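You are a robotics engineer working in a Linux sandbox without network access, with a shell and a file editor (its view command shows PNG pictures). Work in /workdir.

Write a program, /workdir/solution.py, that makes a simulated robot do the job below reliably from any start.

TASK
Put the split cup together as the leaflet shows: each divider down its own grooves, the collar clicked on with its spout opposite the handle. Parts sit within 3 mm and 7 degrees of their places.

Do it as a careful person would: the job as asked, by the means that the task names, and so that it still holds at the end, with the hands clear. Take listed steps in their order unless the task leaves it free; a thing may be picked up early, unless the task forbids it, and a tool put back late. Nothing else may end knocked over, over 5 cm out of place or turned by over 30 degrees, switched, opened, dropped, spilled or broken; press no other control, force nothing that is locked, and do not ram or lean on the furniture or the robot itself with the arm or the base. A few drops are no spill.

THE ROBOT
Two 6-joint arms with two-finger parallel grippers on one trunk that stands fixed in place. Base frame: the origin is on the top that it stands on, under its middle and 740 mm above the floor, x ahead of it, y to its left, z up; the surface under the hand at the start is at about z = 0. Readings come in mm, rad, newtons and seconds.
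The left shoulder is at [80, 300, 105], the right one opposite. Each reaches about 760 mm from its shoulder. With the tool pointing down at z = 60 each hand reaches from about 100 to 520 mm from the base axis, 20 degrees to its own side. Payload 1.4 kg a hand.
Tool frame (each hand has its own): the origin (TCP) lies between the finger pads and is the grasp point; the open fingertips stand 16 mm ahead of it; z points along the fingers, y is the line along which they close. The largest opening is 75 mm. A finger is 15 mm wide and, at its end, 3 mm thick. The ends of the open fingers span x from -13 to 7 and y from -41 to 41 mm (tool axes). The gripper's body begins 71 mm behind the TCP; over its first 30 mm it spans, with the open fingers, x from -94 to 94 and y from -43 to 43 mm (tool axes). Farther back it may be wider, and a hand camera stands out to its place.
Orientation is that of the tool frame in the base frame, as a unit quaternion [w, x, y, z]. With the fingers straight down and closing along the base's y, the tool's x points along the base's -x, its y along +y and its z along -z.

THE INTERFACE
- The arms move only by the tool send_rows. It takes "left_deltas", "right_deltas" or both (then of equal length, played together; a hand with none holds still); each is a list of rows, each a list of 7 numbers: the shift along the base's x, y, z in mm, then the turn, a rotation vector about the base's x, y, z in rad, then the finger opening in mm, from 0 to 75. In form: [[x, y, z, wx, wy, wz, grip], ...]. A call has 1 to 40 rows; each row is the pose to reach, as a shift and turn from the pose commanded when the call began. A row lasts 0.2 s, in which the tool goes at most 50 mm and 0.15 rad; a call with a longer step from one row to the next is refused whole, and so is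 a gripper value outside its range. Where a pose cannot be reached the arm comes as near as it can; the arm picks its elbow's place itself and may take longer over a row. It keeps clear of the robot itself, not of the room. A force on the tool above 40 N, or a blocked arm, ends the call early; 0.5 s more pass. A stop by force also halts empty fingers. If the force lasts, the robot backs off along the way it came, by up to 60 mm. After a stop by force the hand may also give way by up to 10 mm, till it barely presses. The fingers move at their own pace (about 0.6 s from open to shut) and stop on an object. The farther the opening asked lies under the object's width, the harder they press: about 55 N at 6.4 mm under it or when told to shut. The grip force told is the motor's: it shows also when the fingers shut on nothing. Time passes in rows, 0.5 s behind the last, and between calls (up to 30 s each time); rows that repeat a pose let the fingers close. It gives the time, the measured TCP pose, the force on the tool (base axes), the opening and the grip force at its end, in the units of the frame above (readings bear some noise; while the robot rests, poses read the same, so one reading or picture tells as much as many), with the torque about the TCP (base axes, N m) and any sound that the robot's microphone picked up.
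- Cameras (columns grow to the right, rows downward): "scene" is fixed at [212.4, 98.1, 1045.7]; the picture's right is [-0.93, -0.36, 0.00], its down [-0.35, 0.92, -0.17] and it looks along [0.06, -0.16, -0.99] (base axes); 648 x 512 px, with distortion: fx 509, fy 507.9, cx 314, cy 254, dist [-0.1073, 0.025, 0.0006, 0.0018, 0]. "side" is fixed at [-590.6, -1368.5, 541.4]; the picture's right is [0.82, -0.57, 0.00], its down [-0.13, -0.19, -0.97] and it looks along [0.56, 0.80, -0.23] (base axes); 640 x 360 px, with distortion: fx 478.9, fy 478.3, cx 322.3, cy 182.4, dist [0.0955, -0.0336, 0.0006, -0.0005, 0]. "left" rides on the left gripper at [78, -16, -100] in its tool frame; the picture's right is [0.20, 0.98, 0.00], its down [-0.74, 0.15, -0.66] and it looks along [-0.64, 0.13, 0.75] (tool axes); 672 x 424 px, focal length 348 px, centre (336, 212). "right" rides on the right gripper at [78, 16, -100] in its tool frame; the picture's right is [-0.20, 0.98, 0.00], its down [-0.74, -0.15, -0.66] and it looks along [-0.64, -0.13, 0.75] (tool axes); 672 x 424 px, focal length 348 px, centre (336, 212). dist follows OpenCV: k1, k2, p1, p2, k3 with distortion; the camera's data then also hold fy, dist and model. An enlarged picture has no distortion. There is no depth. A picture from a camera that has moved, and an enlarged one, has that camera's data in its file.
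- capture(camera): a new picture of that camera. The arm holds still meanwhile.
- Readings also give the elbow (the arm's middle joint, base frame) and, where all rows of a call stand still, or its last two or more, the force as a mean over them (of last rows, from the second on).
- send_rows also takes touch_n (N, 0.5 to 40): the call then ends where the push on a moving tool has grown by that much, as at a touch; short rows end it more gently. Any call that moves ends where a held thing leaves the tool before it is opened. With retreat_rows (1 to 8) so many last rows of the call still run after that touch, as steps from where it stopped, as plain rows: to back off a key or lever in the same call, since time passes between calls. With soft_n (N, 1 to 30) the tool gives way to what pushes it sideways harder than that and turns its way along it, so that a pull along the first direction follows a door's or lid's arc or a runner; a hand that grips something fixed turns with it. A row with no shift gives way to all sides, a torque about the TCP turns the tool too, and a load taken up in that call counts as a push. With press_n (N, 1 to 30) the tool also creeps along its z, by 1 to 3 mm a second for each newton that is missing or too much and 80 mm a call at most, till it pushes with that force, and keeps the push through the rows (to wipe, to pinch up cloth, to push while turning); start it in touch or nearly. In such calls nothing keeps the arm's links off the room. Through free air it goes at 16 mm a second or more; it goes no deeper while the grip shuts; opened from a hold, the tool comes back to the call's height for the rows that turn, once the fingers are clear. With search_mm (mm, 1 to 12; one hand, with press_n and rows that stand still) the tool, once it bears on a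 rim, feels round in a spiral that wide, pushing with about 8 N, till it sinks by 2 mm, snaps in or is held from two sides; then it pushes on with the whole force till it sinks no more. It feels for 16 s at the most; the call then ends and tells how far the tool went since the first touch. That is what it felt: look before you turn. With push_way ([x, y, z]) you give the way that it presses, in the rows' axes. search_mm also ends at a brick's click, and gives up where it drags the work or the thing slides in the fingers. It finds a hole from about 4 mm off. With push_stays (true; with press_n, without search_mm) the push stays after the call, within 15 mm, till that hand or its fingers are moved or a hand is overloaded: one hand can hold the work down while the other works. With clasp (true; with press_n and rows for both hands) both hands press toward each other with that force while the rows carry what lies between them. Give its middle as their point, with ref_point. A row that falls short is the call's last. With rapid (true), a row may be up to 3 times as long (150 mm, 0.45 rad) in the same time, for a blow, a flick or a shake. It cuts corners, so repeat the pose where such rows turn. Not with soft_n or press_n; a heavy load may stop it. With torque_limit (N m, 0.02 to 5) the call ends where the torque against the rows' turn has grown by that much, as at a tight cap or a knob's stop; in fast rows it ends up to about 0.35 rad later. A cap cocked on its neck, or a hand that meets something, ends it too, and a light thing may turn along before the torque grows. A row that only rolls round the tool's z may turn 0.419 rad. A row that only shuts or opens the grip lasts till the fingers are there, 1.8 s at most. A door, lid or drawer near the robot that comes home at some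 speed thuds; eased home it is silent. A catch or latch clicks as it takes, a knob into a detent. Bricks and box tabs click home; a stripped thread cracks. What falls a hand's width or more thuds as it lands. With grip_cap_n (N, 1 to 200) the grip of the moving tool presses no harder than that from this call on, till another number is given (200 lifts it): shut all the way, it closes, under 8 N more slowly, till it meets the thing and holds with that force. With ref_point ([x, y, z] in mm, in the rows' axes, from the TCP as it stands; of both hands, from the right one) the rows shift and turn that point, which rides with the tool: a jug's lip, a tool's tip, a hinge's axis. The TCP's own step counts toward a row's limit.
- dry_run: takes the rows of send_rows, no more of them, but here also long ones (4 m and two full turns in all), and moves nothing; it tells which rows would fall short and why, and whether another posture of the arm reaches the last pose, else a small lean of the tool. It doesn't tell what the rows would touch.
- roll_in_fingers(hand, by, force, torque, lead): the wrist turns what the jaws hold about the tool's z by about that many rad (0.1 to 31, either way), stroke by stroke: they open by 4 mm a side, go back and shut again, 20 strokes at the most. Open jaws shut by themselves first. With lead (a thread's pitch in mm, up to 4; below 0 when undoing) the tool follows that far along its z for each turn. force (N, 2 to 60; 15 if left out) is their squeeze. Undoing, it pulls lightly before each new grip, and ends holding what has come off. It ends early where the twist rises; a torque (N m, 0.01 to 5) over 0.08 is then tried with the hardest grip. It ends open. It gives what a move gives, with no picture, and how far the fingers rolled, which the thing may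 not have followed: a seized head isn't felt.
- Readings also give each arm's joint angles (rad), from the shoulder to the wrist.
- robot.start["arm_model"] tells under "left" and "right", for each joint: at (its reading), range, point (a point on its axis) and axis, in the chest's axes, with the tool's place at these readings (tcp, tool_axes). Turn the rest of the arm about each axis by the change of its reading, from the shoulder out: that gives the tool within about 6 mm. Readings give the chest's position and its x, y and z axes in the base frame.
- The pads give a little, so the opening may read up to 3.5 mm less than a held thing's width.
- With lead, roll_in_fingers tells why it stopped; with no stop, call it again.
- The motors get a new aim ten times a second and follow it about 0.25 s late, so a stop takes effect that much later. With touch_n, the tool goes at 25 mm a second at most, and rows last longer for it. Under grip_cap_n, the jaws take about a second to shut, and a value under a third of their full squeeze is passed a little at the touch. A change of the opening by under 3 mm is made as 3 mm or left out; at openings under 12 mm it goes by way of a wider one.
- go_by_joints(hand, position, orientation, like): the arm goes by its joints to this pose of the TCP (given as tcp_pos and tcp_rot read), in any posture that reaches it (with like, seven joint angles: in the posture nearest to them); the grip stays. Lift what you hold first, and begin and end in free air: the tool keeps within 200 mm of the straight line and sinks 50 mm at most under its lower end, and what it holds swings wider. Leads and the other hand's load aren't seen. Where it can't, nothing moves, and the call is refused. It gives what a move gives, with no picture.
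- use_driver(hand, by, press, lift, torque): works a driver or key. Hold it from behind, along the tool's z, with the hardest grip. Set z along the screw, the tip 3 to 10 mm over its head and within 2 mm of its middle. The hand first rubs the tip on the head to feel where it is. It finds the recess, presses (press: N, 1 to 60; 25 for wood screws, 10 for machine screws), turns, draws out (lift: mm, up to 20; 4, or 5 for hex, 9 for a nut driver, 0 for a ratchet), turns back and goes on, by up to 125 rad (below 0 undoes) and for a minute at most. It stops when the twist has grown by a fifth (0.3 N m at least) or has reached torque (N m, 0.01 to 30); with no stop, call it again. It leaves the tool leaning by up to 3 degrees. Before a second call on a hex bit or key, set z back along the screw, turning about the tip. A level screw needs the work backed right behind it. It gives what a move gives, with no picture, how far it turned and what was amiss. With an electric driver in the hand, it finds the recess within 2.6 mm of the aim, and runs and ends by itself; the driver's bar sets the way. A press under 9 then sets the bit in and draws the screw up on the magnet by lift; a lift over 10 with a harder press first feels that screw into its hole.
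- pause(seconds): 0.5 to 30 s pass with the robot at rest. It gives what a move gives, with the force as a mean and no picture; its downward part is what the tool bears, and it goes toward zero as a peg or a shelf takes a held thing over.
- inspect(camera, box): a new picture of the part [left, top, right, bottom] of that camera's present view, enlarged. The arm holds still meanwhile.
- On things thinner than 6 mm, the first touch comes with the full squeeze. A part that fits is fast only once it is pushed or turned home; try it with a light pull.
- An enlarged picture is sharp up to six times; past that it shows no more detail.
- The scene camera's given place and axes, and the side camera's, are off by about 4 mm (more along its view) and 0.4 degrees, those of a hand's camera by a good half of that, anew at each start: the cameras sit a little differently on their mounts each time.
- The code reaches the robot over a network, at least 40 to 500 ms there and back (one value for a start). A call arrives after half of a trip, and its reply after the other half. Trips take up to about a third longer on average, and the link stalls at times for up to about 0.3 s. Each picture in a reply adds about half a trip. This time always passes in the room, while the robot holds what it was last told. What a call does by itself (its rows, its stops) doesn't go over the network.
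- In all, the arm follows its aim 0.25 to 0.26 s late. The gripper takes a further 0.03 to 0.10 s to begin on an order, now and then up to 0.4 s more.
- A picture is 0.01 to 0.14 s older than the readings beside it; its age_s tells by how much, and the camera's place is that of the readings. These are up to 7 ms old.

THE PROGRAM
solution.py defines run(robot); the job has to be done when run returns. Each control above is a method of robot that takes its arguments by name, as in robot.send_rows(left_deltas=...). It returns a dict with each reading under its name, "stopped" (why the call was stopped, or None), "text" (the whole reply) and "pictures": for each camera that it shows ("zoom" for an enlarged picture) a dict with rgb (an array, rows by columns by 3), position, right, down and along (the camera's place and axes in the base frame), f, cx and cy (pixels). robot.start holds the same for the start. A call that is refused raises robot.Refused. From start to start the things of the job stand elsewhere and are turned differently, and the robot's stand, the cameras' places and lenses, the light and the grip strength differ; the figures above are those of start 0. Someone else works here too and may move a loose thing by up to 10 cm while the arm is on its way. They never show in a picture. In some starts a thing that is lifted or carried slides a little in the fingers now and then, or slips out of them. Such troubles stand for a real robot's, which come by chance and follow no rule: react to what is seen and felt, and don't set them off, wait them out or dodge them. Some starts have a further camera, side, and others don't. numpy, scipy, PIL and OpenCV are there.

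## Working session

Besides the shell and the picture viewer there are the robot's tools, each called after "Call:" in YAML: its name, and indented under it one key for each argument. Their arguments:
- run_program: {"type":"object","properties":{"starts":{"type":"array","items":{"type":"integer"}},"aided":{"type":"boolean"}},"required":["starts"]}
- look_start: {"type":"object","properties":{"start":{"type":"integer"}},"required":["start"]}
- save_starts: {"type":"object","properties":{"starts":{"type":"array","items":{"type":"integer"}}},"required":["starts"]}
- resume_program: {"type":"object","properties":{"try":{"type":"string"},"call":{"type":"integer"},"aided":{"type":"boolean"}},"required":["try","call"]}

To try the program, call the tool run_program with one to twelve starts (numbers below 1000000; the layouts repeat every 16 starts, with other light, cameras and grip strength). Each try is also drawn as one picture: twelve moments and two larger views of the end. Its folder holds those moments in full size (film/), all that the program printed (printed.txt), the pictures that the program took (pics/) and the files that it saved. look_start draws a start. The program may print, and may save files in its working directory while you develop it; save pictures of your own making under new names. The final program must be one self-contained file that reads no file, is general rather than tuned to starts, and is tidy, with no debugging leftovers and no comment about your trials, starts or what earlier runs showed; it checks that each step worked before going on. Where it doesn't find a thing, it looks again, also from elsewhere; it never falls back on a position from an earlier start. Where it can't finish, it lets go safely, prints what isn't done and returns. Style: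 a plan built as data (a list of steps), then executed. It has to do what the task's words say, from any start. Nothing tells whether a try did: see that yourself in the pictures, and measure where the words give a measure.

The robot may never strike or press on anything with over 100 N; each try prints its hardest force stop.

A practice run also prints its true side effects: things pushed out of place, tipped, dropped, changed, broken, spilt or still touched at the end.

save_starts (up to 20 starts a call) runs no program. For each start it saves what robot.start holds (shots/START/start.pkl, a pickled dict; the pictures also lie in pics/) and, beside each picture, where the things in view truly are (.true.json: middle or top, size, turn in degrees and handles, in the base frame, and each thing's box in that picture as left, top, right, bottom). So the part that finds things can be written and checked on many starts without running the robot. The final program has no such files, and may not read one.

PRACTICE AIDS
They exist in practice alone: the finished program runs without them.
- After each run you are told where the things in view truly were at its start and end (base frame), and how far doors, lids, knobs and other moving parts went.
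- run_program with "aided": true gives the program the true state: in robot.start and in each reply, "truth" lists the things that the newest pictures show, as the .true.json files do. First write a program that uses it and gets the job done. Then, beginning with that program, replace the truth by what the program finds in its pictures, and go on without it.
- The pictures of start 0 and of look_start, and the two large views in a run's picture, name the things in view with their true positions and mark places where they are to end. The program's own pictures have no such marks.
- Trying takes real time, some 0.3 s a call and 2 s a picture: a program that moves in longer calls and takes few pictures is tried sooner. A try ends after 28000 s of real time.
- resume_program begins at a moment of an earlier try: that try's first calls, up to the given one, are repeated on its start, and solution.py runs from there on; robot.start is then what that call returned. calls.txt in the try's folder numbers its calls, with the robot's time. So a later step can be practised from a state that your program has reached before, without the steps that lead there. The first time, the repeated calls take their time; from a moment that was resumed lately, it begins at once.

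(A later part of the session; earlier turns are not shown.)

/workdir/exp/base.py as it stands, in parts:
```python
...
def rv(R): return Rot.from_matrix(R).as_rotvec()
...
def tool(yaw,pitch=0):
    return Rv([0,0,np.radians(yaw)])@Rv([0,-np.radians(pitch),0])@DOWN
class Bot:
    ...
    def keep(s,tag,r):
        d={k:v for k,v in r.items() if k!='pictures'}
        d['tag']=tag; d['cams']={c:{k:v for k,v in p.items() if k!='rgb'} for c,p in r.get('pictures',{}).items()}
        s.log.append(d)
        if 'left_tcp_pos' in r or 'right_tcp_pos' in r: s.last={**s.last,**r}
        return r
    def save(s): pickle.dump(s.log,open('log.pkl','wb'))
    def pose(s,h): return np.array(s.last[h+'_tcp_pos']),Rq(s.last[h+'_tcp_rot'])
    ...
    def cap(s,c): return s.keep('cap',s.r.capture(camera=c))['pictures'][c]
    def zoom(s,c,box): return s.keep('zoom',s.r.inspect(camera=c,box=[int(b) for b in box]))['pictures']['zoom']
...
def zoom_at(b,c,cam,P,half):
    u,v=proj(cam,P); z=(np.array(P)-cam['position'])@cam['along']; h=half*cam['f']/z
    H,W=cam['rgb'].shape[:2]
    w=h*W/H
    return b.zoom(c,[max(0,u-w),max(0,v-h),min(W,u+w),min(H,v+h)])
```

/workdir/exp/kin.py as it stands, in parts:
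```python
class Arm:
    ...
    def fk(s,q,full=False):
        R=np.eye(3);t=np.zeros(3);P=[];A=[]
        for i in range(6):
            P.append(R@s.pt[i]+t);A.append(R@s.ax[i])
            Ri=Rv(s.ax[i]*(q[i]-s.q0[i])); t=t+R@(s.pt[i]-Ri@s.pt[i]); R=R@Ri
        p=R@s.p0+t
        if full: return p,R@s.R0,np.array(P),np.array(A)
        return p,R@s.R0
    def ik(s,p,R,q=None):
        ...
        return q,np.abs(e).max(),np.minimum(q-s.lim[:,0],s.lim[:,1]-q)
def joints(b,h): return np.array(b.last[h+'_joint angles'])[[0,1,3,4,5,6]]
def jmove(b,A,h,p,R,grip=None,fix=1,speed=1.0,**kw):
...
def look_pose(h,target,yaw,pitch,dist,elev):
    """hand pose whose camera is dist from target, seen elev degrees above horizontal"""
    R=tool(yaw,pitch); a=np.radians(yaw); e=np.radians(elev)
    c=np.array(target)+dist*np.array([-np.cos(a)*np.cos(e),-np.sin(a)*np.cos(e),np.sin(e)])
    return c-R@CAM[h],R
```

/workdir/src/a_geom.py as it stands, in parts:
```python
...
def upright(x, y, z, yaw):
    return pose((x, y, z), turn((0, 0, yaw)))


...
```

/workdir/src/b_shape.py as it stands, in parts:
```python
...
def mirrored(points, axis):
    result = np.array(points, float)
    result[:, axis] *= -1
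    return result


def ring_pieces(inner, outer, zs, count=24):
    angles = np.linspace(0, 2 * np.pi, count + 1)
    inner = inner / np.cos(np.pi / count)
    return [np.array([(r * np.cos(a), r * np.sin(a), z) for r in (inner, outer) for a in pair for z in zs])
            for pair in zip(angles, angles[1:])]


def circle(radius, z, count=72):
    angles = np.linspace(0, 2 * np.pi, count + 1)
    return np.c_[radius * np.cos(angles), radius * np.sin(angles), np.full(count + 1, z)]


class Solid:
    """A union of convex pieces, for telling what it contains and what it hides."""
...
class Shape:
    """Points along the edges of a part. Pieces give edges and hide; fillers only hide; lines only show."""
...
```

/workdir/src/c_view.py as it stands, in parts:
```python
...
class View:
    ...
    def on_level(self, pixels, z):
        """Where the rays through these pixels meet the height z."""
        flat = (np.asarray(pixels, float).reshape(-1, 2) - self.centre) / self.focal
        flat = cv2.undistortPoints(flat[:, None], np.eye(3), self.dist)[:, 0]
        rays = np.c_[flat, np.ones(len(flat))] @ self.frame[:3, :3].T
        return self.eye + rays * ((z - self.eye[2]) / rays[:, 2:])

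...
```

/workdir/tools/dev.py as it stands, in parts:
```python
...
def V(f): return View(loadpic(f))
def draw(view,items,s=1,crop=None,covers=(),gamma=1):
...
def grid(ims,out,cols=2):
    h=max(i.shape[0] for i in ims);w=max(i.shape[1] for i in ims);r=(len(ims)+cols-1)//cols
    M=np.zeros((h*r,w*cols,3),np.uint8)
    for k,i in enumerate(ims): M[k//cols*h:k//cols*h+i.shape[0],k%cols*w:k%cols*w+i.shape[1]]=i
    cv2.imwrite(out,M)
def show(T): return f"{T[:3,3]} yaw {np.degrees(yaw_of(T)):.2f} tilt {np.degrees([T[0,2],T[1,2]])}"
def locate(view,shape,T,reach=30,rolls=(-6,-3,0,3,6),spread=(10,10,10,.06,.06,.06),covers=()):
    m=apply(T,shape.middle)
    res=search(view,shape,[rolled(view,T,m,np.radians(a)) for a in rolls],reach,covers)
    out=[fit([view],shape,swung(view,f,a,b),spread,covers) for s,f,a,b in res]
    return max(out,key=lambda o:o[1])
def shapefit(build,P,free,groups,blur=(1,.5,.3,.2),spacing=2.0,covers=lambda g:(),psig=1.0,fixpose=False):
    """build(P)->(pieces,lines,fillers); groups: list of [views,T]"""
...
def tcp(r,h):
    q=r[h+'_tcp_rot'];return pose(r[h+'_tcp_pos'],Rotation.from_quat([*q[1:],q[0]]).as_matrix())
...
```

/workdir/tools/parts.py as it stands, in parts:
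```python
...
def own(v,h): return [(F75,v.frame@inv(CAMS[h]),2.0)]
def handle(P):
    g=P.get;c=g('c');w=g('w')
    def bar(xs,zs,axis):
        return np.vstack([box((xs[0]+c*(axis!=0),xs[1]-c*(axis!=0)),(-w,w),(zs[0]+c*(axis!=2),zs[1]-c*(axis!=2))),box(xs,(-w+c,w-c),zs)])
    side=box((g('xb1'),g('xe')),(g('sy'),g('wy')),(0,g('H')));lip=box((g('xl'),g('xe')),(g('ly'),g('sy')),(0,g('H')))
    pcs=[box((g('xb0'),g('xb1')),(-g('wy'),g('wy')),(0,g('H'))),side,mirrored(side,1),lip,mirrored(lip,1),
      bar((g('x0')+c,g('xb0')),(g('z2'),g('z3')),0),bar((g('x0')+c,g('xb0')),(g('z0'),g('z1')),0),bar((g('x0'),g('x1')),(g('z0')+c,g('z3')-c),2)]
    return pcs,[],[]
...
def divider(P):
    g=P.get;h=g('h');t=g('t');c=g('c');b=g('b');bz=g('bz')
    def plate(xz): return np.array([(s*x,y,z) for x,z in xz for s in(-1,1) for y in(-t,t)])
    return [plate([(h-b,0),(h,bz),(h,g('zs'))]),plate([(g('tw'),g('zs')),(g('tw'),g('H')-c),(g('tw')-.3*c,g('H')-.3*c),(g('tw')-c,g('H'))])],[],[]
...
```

View /workdir/v/a.png

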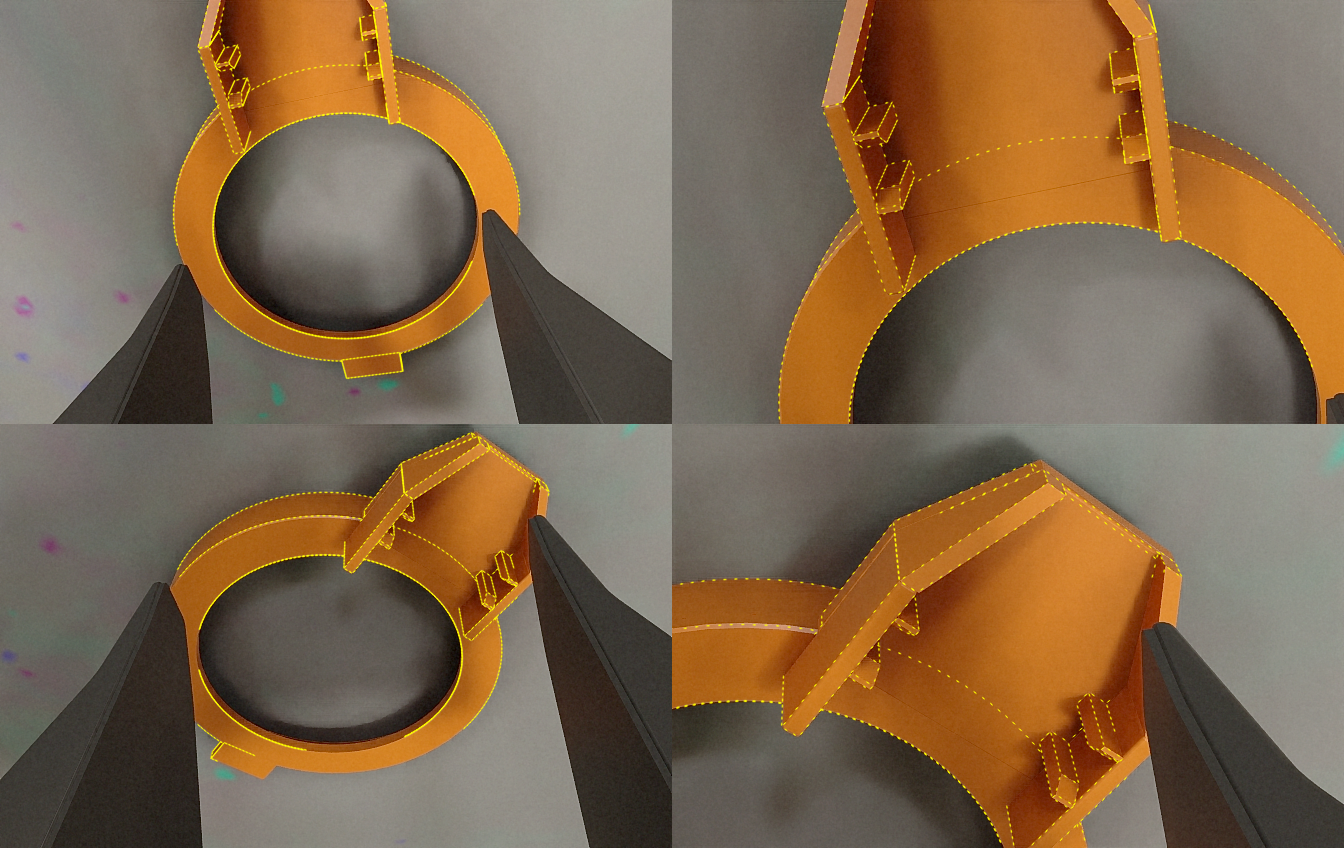

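```bash
cd /workdir; cat > /tmp/t.py <<'E'
exec(open('/workdir/tools/parts.py').read())
R='runs/005_start0/pics/'
sh=Shape(*handle(PH),spacing=1);T=upright(428,-196,0,np.radians(-55));G=[]
for names in([R+'006_zoom'],[R+'013_zoom'],[R+'019_zoom'],[R+'026_zoom']):
    vs=[V(n) for n in names]
    for v in vs: v.tones=cv2.GaussianBlur(np.log(v.rgb.astype(np.float32)+8)*110,(0,0),1.0)
    T1,s=locate(vs[0],sh,T,covers=own(vs[0],'right'));print(show(T1),s);G.append([vs,T1,(100,100,100,.01,.01,1)])
PH=shapefit(handle,PH,[k for k in PH if k not in('xe','wy','z0')],G,blur=(1.5,1,.7,.5,.3,.2),psig=2,spacing=1,covers=lambda g:own(g[0][0],'right'))
sh=Shape(*handle(PH),spacing=1.5)
for g in G: print(show(g[1]))
ims=[draw(g[0][0],[(sh,g[1])],gamma=.5,covers=own(g[0][0],'right'),crop=(130,0,520,424)) for g in G]
PD['h']=34.5;sh=Shape(*divider(PD));G=[]
block=(Solid([box((250,460),(120,240),(0,29))]),np.eye(4),0)
for n in(R+'046_zoom',R+'040_zoom'):
    v=V(n);T1,s=locate(v,sh,upright(273,180,8,-np.pi/2),covers=own(v,'left')+[block]);print(show(T1),s);G.append([[v],T1])
PD=shapefit(divider,PD,['t','c','zs','tw'],G,blur=(1.5,1,.7,.5,.3,.2),psig=2,spacing=1,covers=lambda g:own(g[0][0],'left')+[block])
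sh=Shape(*divider(PD))
for g in G: print(show(g[1]))
ims+=[draw(g[0][0],[(sh,g[1])],gamma=.8,covers=own(g[0][0],'left'),crop=(130,0,520,424)) for g in G]
R='runs/004_start4/pics/'
ims+=[draw(V(R+n),[],gamma=.5,crop=(130,0,520,424)) for n in('074_zoom','078_zoom')]
grid(ims,'v/a.png',4)
v=V('runs/001_start0/pics/008_zoom')
for p in[(828-648,58),(1216-648,208),(1122-648,452),(728-648,297),(853-648,67),(860-648,70)]: print(v.on_level(p,30))
for p in[(1036-648,110),(922-648,394)]: print(v.on_level(p,3))
v=V('runs/001_start0/pics/010_zoom')
for p in[(973-648,670-513),(1073-648,704-513),(1020-648,858-513),(918-648,823-513),(958-648,837-513),(979-648,845-513)]: print(v.on_level(p,20))
E
python3 /tmp/t.py
```

```text
[ 434.74 -190.42   -4.32] yaw -53.04 tilt [-3.56 -0.58] 0.8055931663420104
[ 433.58 -191.66   -4.79] yaw -52.91 tilt [-2.14 -0.41] 0.8123027084801255
[ 431.98 -190.4     0.25] yaw -52.35 tilt [-4.11 -0.65] 0.7730391331406896
[ 435.73 -196.28    5.12] yaw -53.85 tilt [-1.42  1.99] 0.7513057760387215
c=0.00(0.01) w=8.72(0.02) xb0=15.98(0.03) xb1=19.84(0.05) xl=25.30(0.04) sy=8.91(0.04) ly=4.24(0.02) H=61.85(0.12) x0=-27.50(0.09) x1=-14.12(0.07) z1=9.00(0.05) z2=52.05(0.10) z3=60.67(0.11)
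[0.73 0.78 0.75 0.79]
[ 434.75 -191.01   -2.4 ] yaw -53.19 tilt [-3.49 -0.62]
[ 432.93 -191.99   -3.03] yaw -52.85 tilt [-2.13 -0.48]
[ 432.68 -190.96   -1.07] yaw -52.71 tilt [-2.46 -1.3 ]
[ 434.04 -196.94    7.32] yaw -53.50 tilt [-0.9   2.14]
[277.74 177.49   9.91] yaw -97.03 tilt [-2.29  0.58] 0.6882455162015048
[272.66 185.07   7.91] yaw -86.93 tilt [ 1.07 -3.98] 0.7861557697622944
t=1.43(0.02) c=2.56(0.11) zs=84.03(0.08) tw=15.02(0.04)
[0.79 0.85]
[281.5  176.63   8.83] yaw -87.88 tilt [-2.38  0.99]
[280.08 174.61   5.44] yaw -88.97 tilt [-2.14  0.08]
[[457.47 127.49  30.  ]]
[[258.07 126.39  30.  ]]
[[257.75 245.84  30.  ]]
[[456.95 247.22  30.  ]]
[[444.61 127.13  30.  ]]
[[440.92 127.24  30.  ]]
[[358.9  114.93   3.  ]]
[[358.4  259.35   3.  ]]
[[ 296.64 -367.71   20.  ]]
[[ 265.02 -368.35   20.  ]]
[[ 263.1  -317.22   20.  ]]
[[ 295.14 -316.59   20.  ]]
[[ 282.53 -316.76   20.  ]]
[[ 275.85 -316.66   20.  ]]
```

View /workdir/v/a.png

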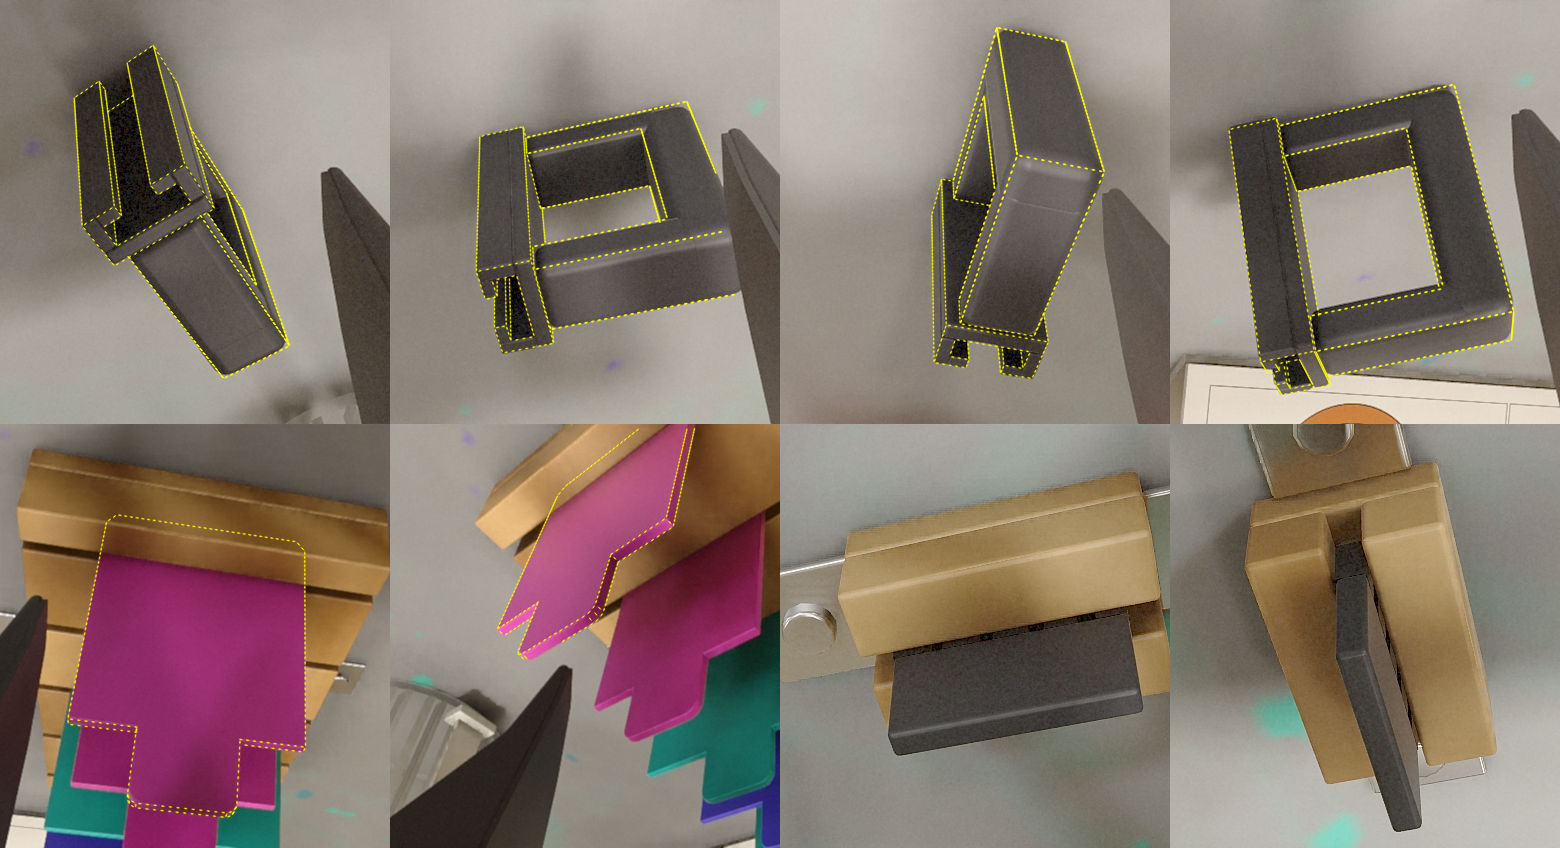

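```bash
cd /workdir
cat > exp/e4.py <<'E'
def run(robot):
    b=Bot(robot); A={h:Arm(robot.start,h) for h in('left','right')}
    cmd={h:b.pose(h) for h in A}
    def send(h,qs,tag):
        p0,R0=cmd[h]; ps=[A[h].fk(q) for q in qs]
        r=b.keep(tag,robot.send_rows(**{h+'_deltas':[[float(x) for x in (*(p-p0),*rv(R@R0.T),75)] for p,R in ps]}))
        cmd[h]=ps[-1]; b.log[-1].update(qc=qs[-1],hand=h)
        if r['stopped'] or 'out of reach' in r['text']: print(tag,r['text'])
    qc={h:A[h].ik(*cmd[h])[0] for h in A}
    def to(h,q1,tag):
        q0=qc[h]; p0,R0=A[h].fk(q0);p1,R1=A[h].fk(q1)
        n=int(max(np.linalg.norm(p1-p0)/30,np.linalg.norm(rv(R1@R0.T))/0.1))+1
        send(h,[q0+(q1-q0)*k/n for k in range(1,n+1)],tag); qc[h]=q1
    def look(h,T,half,yaw,pi,d,el):
        p,R=look_pose(h,T,yaw,pi,d,el); q,e,m=A[h].ik(p,R)
        if e>1 or m.min()<0.04 or p[2]<135: print('skip',h,yaw,pi,p,m); return
        to(h,q,'move'); c=b.cap(h); zoom_at(b,h,c,T,half); b.log[-1].update(hand=h,target=T)
    cup=[338,-60,55];rack=[357,180,50];col=[531,-339,10];comb=[278,-350,20]
    for a in[(col,80,0,5,260,55),(col,80,-40,15,280,48),(cup,85,45,10,260,50),(cup,85,90,10,260,50),(cup,85,0,10,260,50),(cup,85,45,30,300,38),(cup,85,70,30,300,38),(cup,85,20,40,260,32),(cup,85,45,10,260,50)]: look('right',*a)
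    q=qc['right'].copy()
    for j in range(6):
        for d in[.004,.008,.012,.016,.02,.024,.02,.016,.012,.008,.004,0,-.004,-.008,-.012,-.016,-.02,-.024,-.028,0]:
            to('right',q+np.eye(6)[j]*d*(1 if j<3 else 1.5),'step%d'%j)
    to('right',A['right'].ik(np.array([300,-330,140.]),tool(0,5))[0],'move')
    for a in[(rack,110,-90,25,260,40),(rack,110,-45,20,260,48),(rack,110,0,15,260,48),(cup,85,-50,20,260,48),(cup,85,-90,35,280,38),(cup,85,-90,45,240,32),(cup,85,-20,25,260,45),(cup,85,-60,30,330,38),(rack,110,-90,25,260,40)]: look('left',*a)
    b.save()
E
cat exp/base.py exp/kin.py exp/e4.py > solution.py
```

```text
(no output)
```

Call:
run_program:
  starts: [0,16]
  aided: true

```text
start 0: the program ran to its end; ended at 153 s after 172 calls; force stops 0; side effects: none; picture: runs/006_start0/film.png
truly, at the start (base frame, mm): purple divider middle [399.0, 180.0, 62.0], turned -90.0 degrees; teal divider middle [357.0, 180.0, 62.0], turned -90.0 degrees; teal divider middle [441.0, 180.0, 62.0], turned -90.0 degrees; pink divider middle [273.0, 180.0, 62.0], turned -90.0 degrees; pink divider middle [315.0, 180.0, 62.0], turned -90.0 degrees; black handle middle [428.0, -196.0, 32.0], turned -55.0 degrees; flow comb middle [278.0, -350.0, 24.0], turned 0.0 degrees; spout collar middle [524.0, -347.0, 14.0], turned -130.0 degrees; split cup middle [338.0, -52.0, 48.0], turned -90.0 degrees; cup leaflet middle [652.0, 13.0, 133.0], turned -90.0 degrees
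truly, at the end (base frame, mm): purple divider middle [399.0, 180.0, 62.0], turned -90.0 degrees; teal divider middle [357.0, 180.0, 62.0], turned -90.0 degrees; teal divider middle [441.0, 180.0, 62.0], turned -90.0 degrees; pink divider middle [273.0, 180.0, 62.0], turned -90.0 degrees; pink divider middle [315.0, 180.0, 62.0], turned -90.0 degrees; black handle middle [428.0, -196.0, 32.0], turned -55.0 degrees; flow comb middle [278.0, -350.0, 24.0], turned 0.0 degrees; spout collar middle [524.0, -347.0, 14.0], turned -130.0 degrees; split cup middle [338.0, -52.0, 48.0], turned -90.0 degrees; cup leaflet middle [652.0, 13.0, 133.0], turned -90.0 degrees
skip right 0 5 [ 468.29 -355.    130.16] [2.46 1.35 0.8  0.02 1.53 1.93]

start 16: the program ran to its end; ended at 142 s after 172 calls; force stops 0; side effects: none; picture: runs/006_start16/film.png
truly, at the start (base frame, mm): purple divider middle [399.0, 180.0, 62.0], turned -90.0 degrees; teal divider middle [357.0, 180.0, 62.0], turned -90.0 degrees; teal divider middle [441.0, 180.0, 62.0], turned -90.0 degrees; pink divider middle [273.0, 180.0, 62.0], turned -90.0 degrees; pink divider middle [315.0, 180.0, 62.0], turned -90.0 degrees; black handle middle [428.0, -196.0, 32.0], turned -55.0 degrees; flow comb middle [278.0, -350.0, 24.0], turned 0.0 degrees; spout collar middle [524.0, -347.0, 14.0], turned -130.0 degrees; split cup middle [338.0, -52.0, 48.0], turned -90.0 degrees; cup leaflet middle [652.0, 13.0, 133.0], turned -90.0 degrees
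truly, at the end (base frame, mm): purple divider middle [399.0, 180.0, 62.0], turned -90.0 degrees; teal divider middle [357.0, 180.0, 62.0], turned -90.0 degrees; teal divider middle [441.0, 180.0, 62.0], turned -90.0 degrees; pink divider middle [273.0, 180.0, 62.0], turned -90.0 degrees; pink divider middle [315.0, 180.0, 62.0], turned -90.0 degrees; black handle middle [428.0, -196.0, 32.0], turned -55.0 degrees; flow comb middle [278.0, -350.0, 24.0], turned 0.0 degrees; spout collar middle [524.0, -347.0, 14.0], turned -130.0 degrees; split cup middle [338.0, -52.0, 48.0], turned -90.0 degrees; cup leaflet middle [652.0, 13.0, 133.0], turned -90.0 degrees
skip right 0 5 [ 468.29 -355.    130.16] [2.46 1.35 0.8  0.02 1.53 1.94]
```

```bash
cd /workdir; cat > /tmp/t.py <<'E'
exec(open('exp/base.py').read());exec(open('exp/kin.py').read())
import matplotlib; matplotlib.use('Agg'); import matplotlib.pyplot as plt
fig,ax=plt.subplots(2,6,figsize=(16,5.5))
for run in('006_start0','006_start16'):
    log=pickle.load(open(f'runs/{run}/log.pkl','rb'));A={h:Arm(log[0],h) for h in('left','right')}
    D={'left':[],'right':[]}
    for l in log:
        if 'qc' not in l: continue
        h=l['hand'];q=np.array(l[h+'_joint angles'])[[0,1,3,4,5,6]];p,R,P,X=A[h].fk(q,True)
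        J=np.vstack([np.cross(X,p-P).T/1000,X.T]);tau=J.T@np.r_[l[h+'_force'],l[h+'_wrist_torque']]
        D[h].append((l['tag'],l['qc'],q,tau))
    for h in D:
        for t,qc,q,tau in D[h]:
            if t=='move' and run=='006_start0': print(h,((qc-q)*1000).round(),tau)
    for j in range(6):
        S=[d for d in D['right'] if d[0]=='step%d'%j]
        ax[0,j].plot([(d[1][j]-S[-1][1][j])*1e3 for d in S],[(d[2][j]-S[-1][1][j])*1e3 for d in S],'.-');ax[0,j].grid(True)
        for h in D: ax[1,j].plot([(d[1][j]-d[2][j])*1e3 for d in D[h]],[d[3][j] for d in D[h]],'.');ax[1,j].grid(True)
plt.tight_layout();plt.savefig('v/a.png',dpi=90)
E
python3 /tmp/t.py
```

```text
Traceback (most recent call last):
  File "/tmp/t.py", line 2, in <module>
    import matplotlib; matplotlib.use('Agg'); import matplotlib.pyplot as plt
    ^^^^^^^^^^^^^^^^^
ModuleNotFoundError: No module named 'matplotlib'
```

```bash
cd /workdir; cat > /tmp/t.py <<'E'
exec(open('exp/base.py').read());exec(open('exp/kin.py').read())
for run in('006_start0','006_start16'):
    log=pickle.load(open(f'runs/{run}/log.pkl','rb'));A={h:Arm(log[0],h) for h in('left','right')}
    D={'left':[],'right':[]}
    for l in log:
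        if 'qc' not in l: continue
        h=l['hand'];q=np.array(l[h+'_joint angles'])[[0,1,3,4,5,6]];p,R,P,X=A[h].fk(q,True)
        J=np.vstack([np.cross(X,p-P).T/1000,X.T]);tau=J.T@np.r_[l[h+'_force'],l[h+'_wrist_torque']]
        D[h].append((l['tag'],l['qc'],q,tau))
    for h in D:
        for t,qc,q,tau in D[h]:
            if t=='move' and run=='006_start0': print(h,((qc-q)*1000).round(),tau)
    for j in range(6):
        S=[d for d in D['right'] if d[0]=='step%d'%j]
        x=np.array([d[1][j]-d[2][j] for d in D['right']]);y=np.array([d[3][j] for d in D['right']]);k=np.polyfit(x,y,1)
        print(j,[int(round((d[2][j]-S[-1][1][j])*1e3)) for d in S],k,np.std(y-np.polyval(k,x)).round(3))
E
python3 /tmp/t.py
```

```text
left [  4. -12.   8.   3.  -3.  -2.] [-0.26 -0.33 -1.36 -1.07  0.07 -0.14]
left [ 6. -7.  9. -6.  6.  7.] [-0.51 -0.42 -1.56 -1.05  0.28 -0.2 ]
left [ 4. -5.  7.  6.  8.  7.] [-0.22 -0.3  -0.97 -0.66  0.15 -0.07]
left [  6.  16. -15.  -5.  -7. -10.] [-0.05  0.8   1.59  1.14  0.07  0.05]
left [ -9.  -7.   2.  -3. -13.  -8.] [-0.2  -0.82 -2.2  -1.62 -0.1  -0.13]
left [-4. -9.  7. -7. -9.  4.] [-0.58 -0.35 -1.54 -1.16  0.24 -0.2 ]
left [  2.  13. -13.   7.   3.   2.] [-0.14  0.81  1.68  1.12 -0.03 -0.16]
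left [ -8.  -8.   7.  -7. -12.  -8.] [ 0.17 -0.43 -1.28 -0.85 -0.12  0.06]
left [ -1.  14. -16.  10.  -5.  -7.] [0.4  0.75 1.99 1.29 0.01 0.28]
right [  2.  -7. -17.  -2.  10.  11.] [-0.01  0.94  1.47  0.92  0.   -0.15]
right [  8.  -8.   7.   7.  -1. -10.] [-0.33 -0.54 -1.33 -0.84  0.19  0.02]
right [ -4.  12. -14.  10.  -3.  -4.] [ 0.33  0.59  1.8   1.32 -0.2   0.29]
right [ 4. -7.  3. -3.  6. 10.] [-0.11 -0.38 -1.33 -0.9   0.03  0.06]
right [ -4.  -9.  14. -15.  -8.  -6.] [ 0.11 -0.24 -1.2  -0.78 -0.14  0.09]
right [ -5.  11. -14.   8.  -5.  -4.] [ 0.55  0.51  1.54  0.94 -0.15  0.19]
right [ 10.  -8.  12. -11.   9.  10.] [ 0.   -0.49 -1.56 -0.9   0.11 -0.06]
right [ -4.  13. -14.  10.  -3.  -7.] [ 0.23  0.11  0.57  0.41 -0.17  0.12]
right [ -1. -10.   9.  -7.   8.  15.] [ 0.26 -0.32 -1.56 -0.94 -0.21 -0.01]
0 [4, 7, 9, 11, 16, 20, 18, 18, 14, 14, 11, 9, 2, -6, -6, -10, -13, -17, -20, -6] [-16.68   0.05] 0.16
1 [-6, -2, 1, 6, 10, 13, 13, 13, 13, 12, 13, 10, 6, 3, -2, -2, -9, -16, -16, -16] [0.98 0.04] 0.313
2 [4, 4, 4, 16, 16, 18, 18, 18, 18, 14, 9, 9, 9, 4, 0, -7, -9, -10, -17, -3] [-101.72   -0.16] 0.574
3 [2, 7, 7, 12, 19, 23, 23, 23, 23, 21, 18, 11, 5, -7, -9, -16, -23, -26, -31, -10] [13.87  0.11] 0.486
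4 [3, 1, 5, 17, 17, 27, 26, 26, 20, 15, 12, 5, -2, -6, -13, -20, -22, -30, -36, -9] [-1.79  0.02] 0.1
5 [-2, 3, 5, 17, 17, 31, 30, 26, 26, 16, 7, 7, -4, -12, -12, -21, -30, -32, -40, -11] [-6.06  0.02] 0.048
0 [4, 6, 11, 13, 20, 21, 20, 16, 14, 13, 9, 7, 2, -1, -6, -13, -15, -19, -22, -8] [-15.94   0.02] 0.171
1 [-7, -5, -5, 5, 7, 7, 7, 7, 7, 7, 7, 7, 7, 5, -5, -5, -5, -16, -16, -14] [2.72 0.09] 0.366
2 [3, 5, 13, 15, 22, 24, 24, 24, 24, 24, 13, 13, 6, 3, 1, -6, -11, -13, -16, -4] [-75.78  -0.09] 0.643
3 [2, 9, 9, 14, 21, 26, 26, 26, 25, 19, 16, 11, 2, -2, -7, -14, -23, -28, -33, -7] [21.    0.18] 0.485
4 [-2, 3, 6, 10, 15, 27, 26, 22, 22, 19, 5, 3, 5, -6, -16, -22, -23, -34, -34, -8] [1.68 0.  ] 0.101
5 [0, 0, 9, 9, 17, 19, 19, 19, 19, 16, 16, 3, 3, -7, -14, -16, -28, -37, -37, -9] [-6.37  0.01] 0.055
```

```bash
cd /workdir
cat > src/d_parts.py <<'E'
# ---------------------------------------------------------------- the parts, each in its own frame
# Origins lie at the foot. In the finished cup all x axes point from the handle to the spout.

GROOVE_PITCH = 17.0
RIM = 95.0


def both_sides(pieces, axis=1):
    return [side for piece in pieces for side in (piece, mirrored(piece, axis))]


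def cup_shape():
    ribs = []
    for groove, end in ((0, 44.2), (1, 40.65), (-1, 40.65), (2, 29.4), (-2, 29.4)):
        for side in (-1, 1):
            wall = np.sqrt(51.4 ** 2 - (groove * GROOVE_PITCH + side * 3.25) ** 2)
            profile = ((2, 5.2), (4.5, 5.2), (2, 87.3), (4.5, 91.3))
            ribs.append(np.array([(x, groove * GROOVE_PITCH + side * y, z) for x in (end, wall) for y, z in profile]))
    neck = np.vstack([box((-52, -58.2), (-3.5, 3.5), (20, 90.1)), box((-52, -58.2), (-1, 1), (94.8,))])
    head = np.vstack([box((-58.1, -62.2), (-8, 8), (20, 74.2)), box((-59, -61.2), (-4, 4), (82,))])
    stop = box((-52, -68.1), (-12, 12), (14.9, 19.9))
    return Shape([*both_sides(ribs, 0), neck, head, stop],
                 [circle(53.1, RIM), circle(50, RIM), circle(53.1, 2)], spacing=3.0)


def plate(corners, thickness):
    return np.array([(side * x, y, z) for x, z in corners for side in (-1, 1) for y in (-thickness / 2, thickness / 2)])


def divider_shape(half):
    return Shape([plate(((half - 3, 0), (half, 4), (half, 84)), 2.9),
                  plate(((15, 84), (15, 105), (14.1, 107.1), (12, 108)), 2.9)], spacing=1.5)


def rack_shape():
    bounds = [-100, *[slot + side * 2.25 for slot in RACK_SLOTS for side in (-1, 1)], 100]
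    blocks = [box((-60, 60), bounds[k:k + 2], (8, 30)) for k in range(0, len(bounds), 2)]
    return Shape([box((-60, 60), (-100, 100), (0, 8)), *blocks], spacing=3.0)


def handle_shape():
    channel = both_sides([box((19.9, 28), (8.9, 12), (0, 61.9)), box((25.3, 28), (4.2, 8.9), (0, 61.9))])
    bars = [box((-14.1, 16), (-8.7, 8.7), zs) for zs in ((0.3, 9), (52, 60.7))]
    return Shape([box((16, 19.9), (-12, 12), (0, 61.9)), *channel, *bars,
                  box((-27.5, -14.1), (-8.7, 8.7), (0.3, 60.7))], spacing=1.5)


def collar_shape():
    wall = box((44.3, 71.9), (20, 23), (14, 27.9))
    nose = np.vstack([box((71.9,), (20, 23), (14, 27.9)), box((90,), (8.9, 12), (14, 18))])
    floor = np.array([(x, side * y, z) for x, y in ((50, 23), (71.9, 23), (90, 12)) for side in (-1, 1) for z in (11, 14)])
    profile = ((3, 14), (5.5, 14), (3, 24.8), (5.5, 27.9), (4.8, 27.9))
    ribs = [np.array([(62 + side * x, y, z) for y in (16.5, 20) for x, z in profile]) for side in (-1, 1)]
    top = circle(58, 14)
    lines = [top[5:34], top[39:68], circle(58, 0), circle(45, 14), circle(45, 11)]
    fillers = ring_pieces(45.1, 57.9, (11, 14)) + ring_pieces(54, 57.9, (0, 11))
    return Shape([floor, box((-67, -55), (-12, 12), (11, 14)), *both_sides([wall, nose, *ribs])], lines, fillers)


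def comb_shape():
    return Shape([box((-2.5, 2.5), (-19.5, 19.5), (0, 32))], spacing=1.0)


def holder_shape():
    return Shape([box((-16, 16), (-25.5, 25.5), (0, 8)), *both_sides([box((3.5, 16), (-25.5, 25.5), (8, 22))], 0)],
                 spacing=1.5)


def hand_solid(opening):
    """Fingers and body in the tool frame."""
    tip, kink, root = box((-7, 7), (0, 3), (16,)), box((-18, 8), (0, 7.5), (-8,)), box((-55, 8), (0, 25), (-57,))
    finger = [np.vstack([tip, kink]), np.vstack([kink, root]), box((-55, 10), (0, 25), (-57, -72))]
    return Solid([*both_sides([piece + (0, opening / 2, 0) for piece in finger]),
                  box((-50, 30), (-60, 60), (-62, -100))])


RACK_SLOTS = (-84, -42, 0, 42, 84)
CUP, RACK, HANDLE, COLLAR = cup_shape(), rack_shape(), handle_shape(), collar_shape()
COMB, HOLDER = comb_shape(), holder_shape()
DIVIDERS = {'purple': divider_shape(49), 'teal': divider_shape(45.5), 'pink': divider_shape(34.5)}

E
cat > /tmp/t.py <<'E'
exec(open('/workdir/tools/dev.py').read());exec(open('exp/base.py').read());exec(open('exp/kin.py').read())
CAMS={h:pose((78,s*16,-100),Rotation.from_matrix(np.array([[-s*.2,.98,0],[-.74,-s*.15,-.66],[-.64,-s*.13,.75]]).T).as_matrix()) for h,s in(('left',-1),('right',1))}
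F75=hand_solid(75)
out={}
for run in('006_start0','006_start16'):
    log=pickle.load(open(f'runs/{run}/log.pkl','rb'));A={h:Arm(log[0],h) for h in('left','right')}
    files=iter(sorted(glob.glob(f'runs/{run}/pics/*zoom.png')));D=[]
    for l in log:
        if 'qc' in l: last=l
        if l['tag']!='zoom': continue
        h=l['hand'];v=V(next(files));t=l['target'];cov=[(F75,v.frame@inv(CAMS[h]),2.)]
        if t[0]==338: sh,T=CUP,upright(338,-59.5,0,-np.pi/2)
        elif t[0]==357: sh,T=RACK,upright(357,180,0,-np.pi/2);cov+=[(DIVIDERS[c].solid,upright(x,180,8,-np.pi/2),2.) for c,x in(('pink',273),('pink',315),('teal',357),('purple',399),('teal',441))]
        else: sh,T=COLLAR,upright(524,-347,0,np.radians(-130))@pose((-11,0,0))
        T1,s=locate(v,sh,T,covers=cov);Tr=tcp(last,h);Tt=T@inv(T1)@Tr;d,w=gap(Tr,Tt)
        q=A[h].ik(Tr[:3,3],Tr[:3,:3])[0];q1=A[h].ik(Tt[:3,3],Tt[:3,:3],q)[0]
        print(h,t[0],f'{s:.2f}',d.round(1),np.degrees(w).round(1),'q',q.round(1),'dq',np.degrees(q1-q).round(1));D.append((h,q,d,w))
    for h in A:
        M=[];y=[]
        for hh,q,d,w in D:
            if hh!=h: continue
            p,R,P,X=A[h].fk(q,True);J=np.vstack([np.cross(X,p-P).T,X.T*200]);M.append(np.c_[J,np.vstack([R*100,np.zeros((3,3))])]);y.append(np.r_[d,w*200])
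        M=np.vstack(M);y=np.concatenate(y);x=np.linalg.solve(M.T@M+np.diag([100]*6+[1000]*3),M.T@y);print(h,np.degrees(x[:6]),x[6:]*100,'res',(y-M@x).reshape(-1,6).std(0))
E
python3 /tmp/t.py
```

```text
right 531 0.81 [ 1.7  2.3 -1.6] [ 0.   3.4 -1.3] q [0.  0.4 1.2 1.3 1.7 0.7] dq [ 0.3  4.3 -6.   5.3  0.1  1.5]
right 338 0.66 [ 3.3 -7.1  0.4] [-2.3  2.8 -1.5] q [ 0.6  0.1  1.5  1.3  1.5 -0.1] dq [-1.3  3.1 -3.6  4.1  0.3  0.1]
right 338 0.70 [-0.6 -4.8  0.8] [-2.2  3.  -1.1] q [ 0.6  0.3  1.3  1.5  1.4 -1. ] dq [-0.5  3.2 -4.3  4.7  0.4  0.6]
right 338 0.72 [ 5.9 -9.5  0.3] [-2.7  2.2 -1.4] q [0.8 0.1 1.5 1.4 1.7 0.8] dq [-1.8  2.7 -3.1  3.8  0.4 -0.5]
right 338 0.69 [ 1.  -5.8 -4.3] [-1.9  3.3 -1.1] q [ 0.6 -0.3  1.9  1.1  1.5 -0.2] dq [-1.4  2.7 -1.9  2.9 -0.3 -0.2]
right 338 0.69 [-1.7 -2.6 -2.2] [-1.2  4.  -0.9] q [ 0.3 -0.2  1.7  1.2  1.2 -0.8] dq [-0.4  3.  -2.8  3.7  0.1  0.6]
right 338 0.69 [ 6.  -9.6 -5.8] [-2.4  2.3 -1.3] q [ 0.9 -0.4  2.1  0.9  1.9  0.5] dq [-2.8  2.1 -1.2  2.  -1.1 -1.2]
right 338 0.68 [ 2.  -5.6  0.8] [-2.4  2.7 -1.1] q [ 0.7  0.1  1.5  1.3  1.6 -0.1] dq [-0.9  3.  -3.5  4.   0.3  0.1]
left 357 0.78 [-0.9  3.2  3.5] [-0.3  0.1 -0.8] q [ 0.   0.2  1.5  1.5  1.1 -1.6] dq [-0.7  0.3 -1.1  1.7 -0.3 -1.7]
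left 357 0.76 [-3.2  0.   5.3] [ 1.6  1.3 -0.8] q [ 0.2 -0.1  1.7  1.2  1.4 -0.6] dq [ 0.9  1.1 -2.4  3.   1.3 -0.2]
left 357 0.88 [-5.1  1.3  3.9] [ 0.5  1.2 -1. ] q [ 0.4 -0.1  1.8  1.3  1.7  0.4] dq [ 0.2  0.3 -1.2  2.2 -0.3 -0.8]
left 338 0.67 [-0.7  7.4 -1. ] [ 1.5  0.5 -0.9] q [0.9 0.3 1.2 1.3 1.6 0. ] dq [-0.4 -0.   0.   1.4  0.1 -1.4]
left 338 0.74 [-0.3  6.  -1.9] [ 0.9  0.2 -1. ] q [ 0.6  0.3  1.3  1.2  1.1 -0.9] dq [-0.6  0.2 -0.2  1.5  0.1 -1.9]
left 338 0.71 [ 0.1  6.1 -3. ] [ 1.   0.  -0.9] q [ 0.6  0.2  1.6  0.9  1.  -0.8] dq [-0.6  0.3 -0.3  1.8  0.  -2.1]
left 338 0.67 [-1.8  5.4 -1.9] [ 1.8  0.7 -0.9] q [1.  0.3 1.3 1.2 1.8 0.6] dq [-0.1  0.4 -0.4  1.6  0.  -1.1]
left 338 0.67 [-2.3  6.3 -2. ] [ 1.4  0.2 -1.3] q [ 0.8 -0.1  1.6  1.1  1.4 -0.2] dq [-0.3 -0.2  0.2  1.3 -0.  -1.8]
left 357 0.78 [-1.   2.3  3.7] [-0.3  0.  -0.9] q [ 0.   0.2  1.5  1.5  1.1 -1.6] dq [-0.6  0.2 -1.1  1.6 -0.3 -1.6]
left [-0.29  0.79 -1.04  1.66 -0.07 -1.49] [ 1.9  -0.53 -2.1 ] res [0.64 1.69 2.   1.34 1.11 0.62]
right [-0.6   2.11 -1.49  2.84  0.34  0.64] [-3.08 -1.43 -2.35] res [2.21 3.84 2.76 0.48 0.6  0.61]
right 531 0.76 [ 2.8  0.6 -6.6] [-0.4  3.7 -1.5] q [0.  0.4 1.2 1.3 1.7 0.7] dq [ 0.2  4.8 -5.7  4.9  0.6  1.7]
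right 338 0.62 [ 4.1 -6.3 -5.2] [-2.6  2.6 -1.6] q [ 0.6  0.1  1.5  1.3  1.5 -0.1] dq [-1.2  3.2 -2.4  2.8  0.6  0.4]
right 338 0.65 [-0.9 -2.6 -4.4] [-2.3  2.8 -1.2] q [ 0.6  0.3  1.3  1.5  1.4 -1. ] dq [-0.1  3.  -2.7  3.2  0.6  1.1]
right 338 0.67 [  7.5 -10.4  -4.8] [-2.9  2.2 -1.6] q [0.8 0.2 1.5 1.4 1.7 0.8] dq [-2.1  2.8 -2.   2.8  0.5 -0.5]
right 338 0.61 [ 3.2 -3.5 -8.9] [-2.1  3.2 -1.3] q [ 0.6 -0.3  1.9  1.1  1.5 -0.2] dq [-1.   3.1 -1.1  1.7  0.2  0.2]
right 338 0.63 [-0.   0.8 -6.7] [-1.4  3.8 -1.2] q [ 0.3 -0.2  1.7  1.2  1.2 -0.8] dq [ 0.3  3.2 -1.9  2.3  0.6  1.5]
right 338 0.63 [ 9.9 -8.7 -9.7] [-2.6  2.3 -1.5] q [ 0.9 -0.4  2.1  0.9  1.9  0.5] dq [-3.2  2.9 -0.8  1.  -1.1 -1.5]
right 338 0.63 [ 2.8 -4.5 -4.5] [-2.6  2.5 -1.3] q [ 0.7  0.1  1.5  1.3  1.6 -0.1] dq [-0.7  3.2 -2.4  2.9  0.7  0.5]
left 357 0.78 [-0.7  1.1  2.6] [-0.6  0.4 -0.9] q [ 0.   0.2  1.5  1.5  1.1 -1.5] dq [-0.5  0.6 -1.2  1.7 -0.6 -1.5]
left 357 0.80 [-2.3 -2.5  8.5] [ 2.   2.1 -1.5] q [ 0.2 -0.1  1.7  1.3  1.4 -0.6] dq [ 1.6  2.4 -4.5  4.6  1.6 -0.3]
left 357 0.88 [-2.7  1.2  2.4] [ 0.1  1.2 -1.2] q [ 0.4 -0.1  1.8  1.3  1.7  0.4] dq [-0.3  0.5 -1.   1.6 -0.7 -1.3]
left 338 0.68 [ 0.5  5.7 -1.6] [ 1.1  0.6 -1.1] q [0.9 0.3 1.3 1.2 1.6 0. ] dq [-0.6  0.3 -0.1  1.1 -0.3 -1.7]
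left 338 0.73 [-0.4  3.4 -2.1] [ 0.7  0.5 -1.2] q [ 0.6  0.3  1.3  1.2  1.1 -0.9] dq [-0.4  0.7 -0.7  1.7 -0.3 -1.8]
left 338 0.71 [-0.2  3.8 -2.8] [ 0.8  0.3 -1.2] q [ 0.6  0.2  1.6  0.9  1.  -0.8] dq [-0.4  0.7 -0.7  1.9 -0.3 -2.1]
left 338 0.65 [ 0.2  4.9 -3.1] [ 1.5  0.7 -1.2] q [1.  0.3 1.3 1.2 1.8 0.6] dq [-0.4  0.3  0.   0.9 -0.4 -1.6]
left 338 0.67 [-0.8  3.6 -3. ] [ 1.   0.4 -1.6] q [ 0.8 -0.1  1.6  1.1  1.4 -0.2] dq [-0.4  0.2  0.1  0.9 -0.5 -2. ]
left 357 0.79 [-1.1 -0.1  3. ] [-0.5  0.4 -1.1] q [ 0.   0.2  1.5  1.5  1.1 -1.5] dq [-0.3  0.5 -1.2  1.7 -0.5 -1.5]
left [-0.32  0.96 -1.13  1.73 -0.35 -1.68] [ 0.01 -0.53 -1.36] res [0.56 1.81 2.87 2.22 1.37 0.69]
right [-0.46  2.01 -1.05  2.6   0.63  0.87] [-4.67 -1.69  1.89] res [2.16 3.86 2.72 0.34 0.53 0.64]
```

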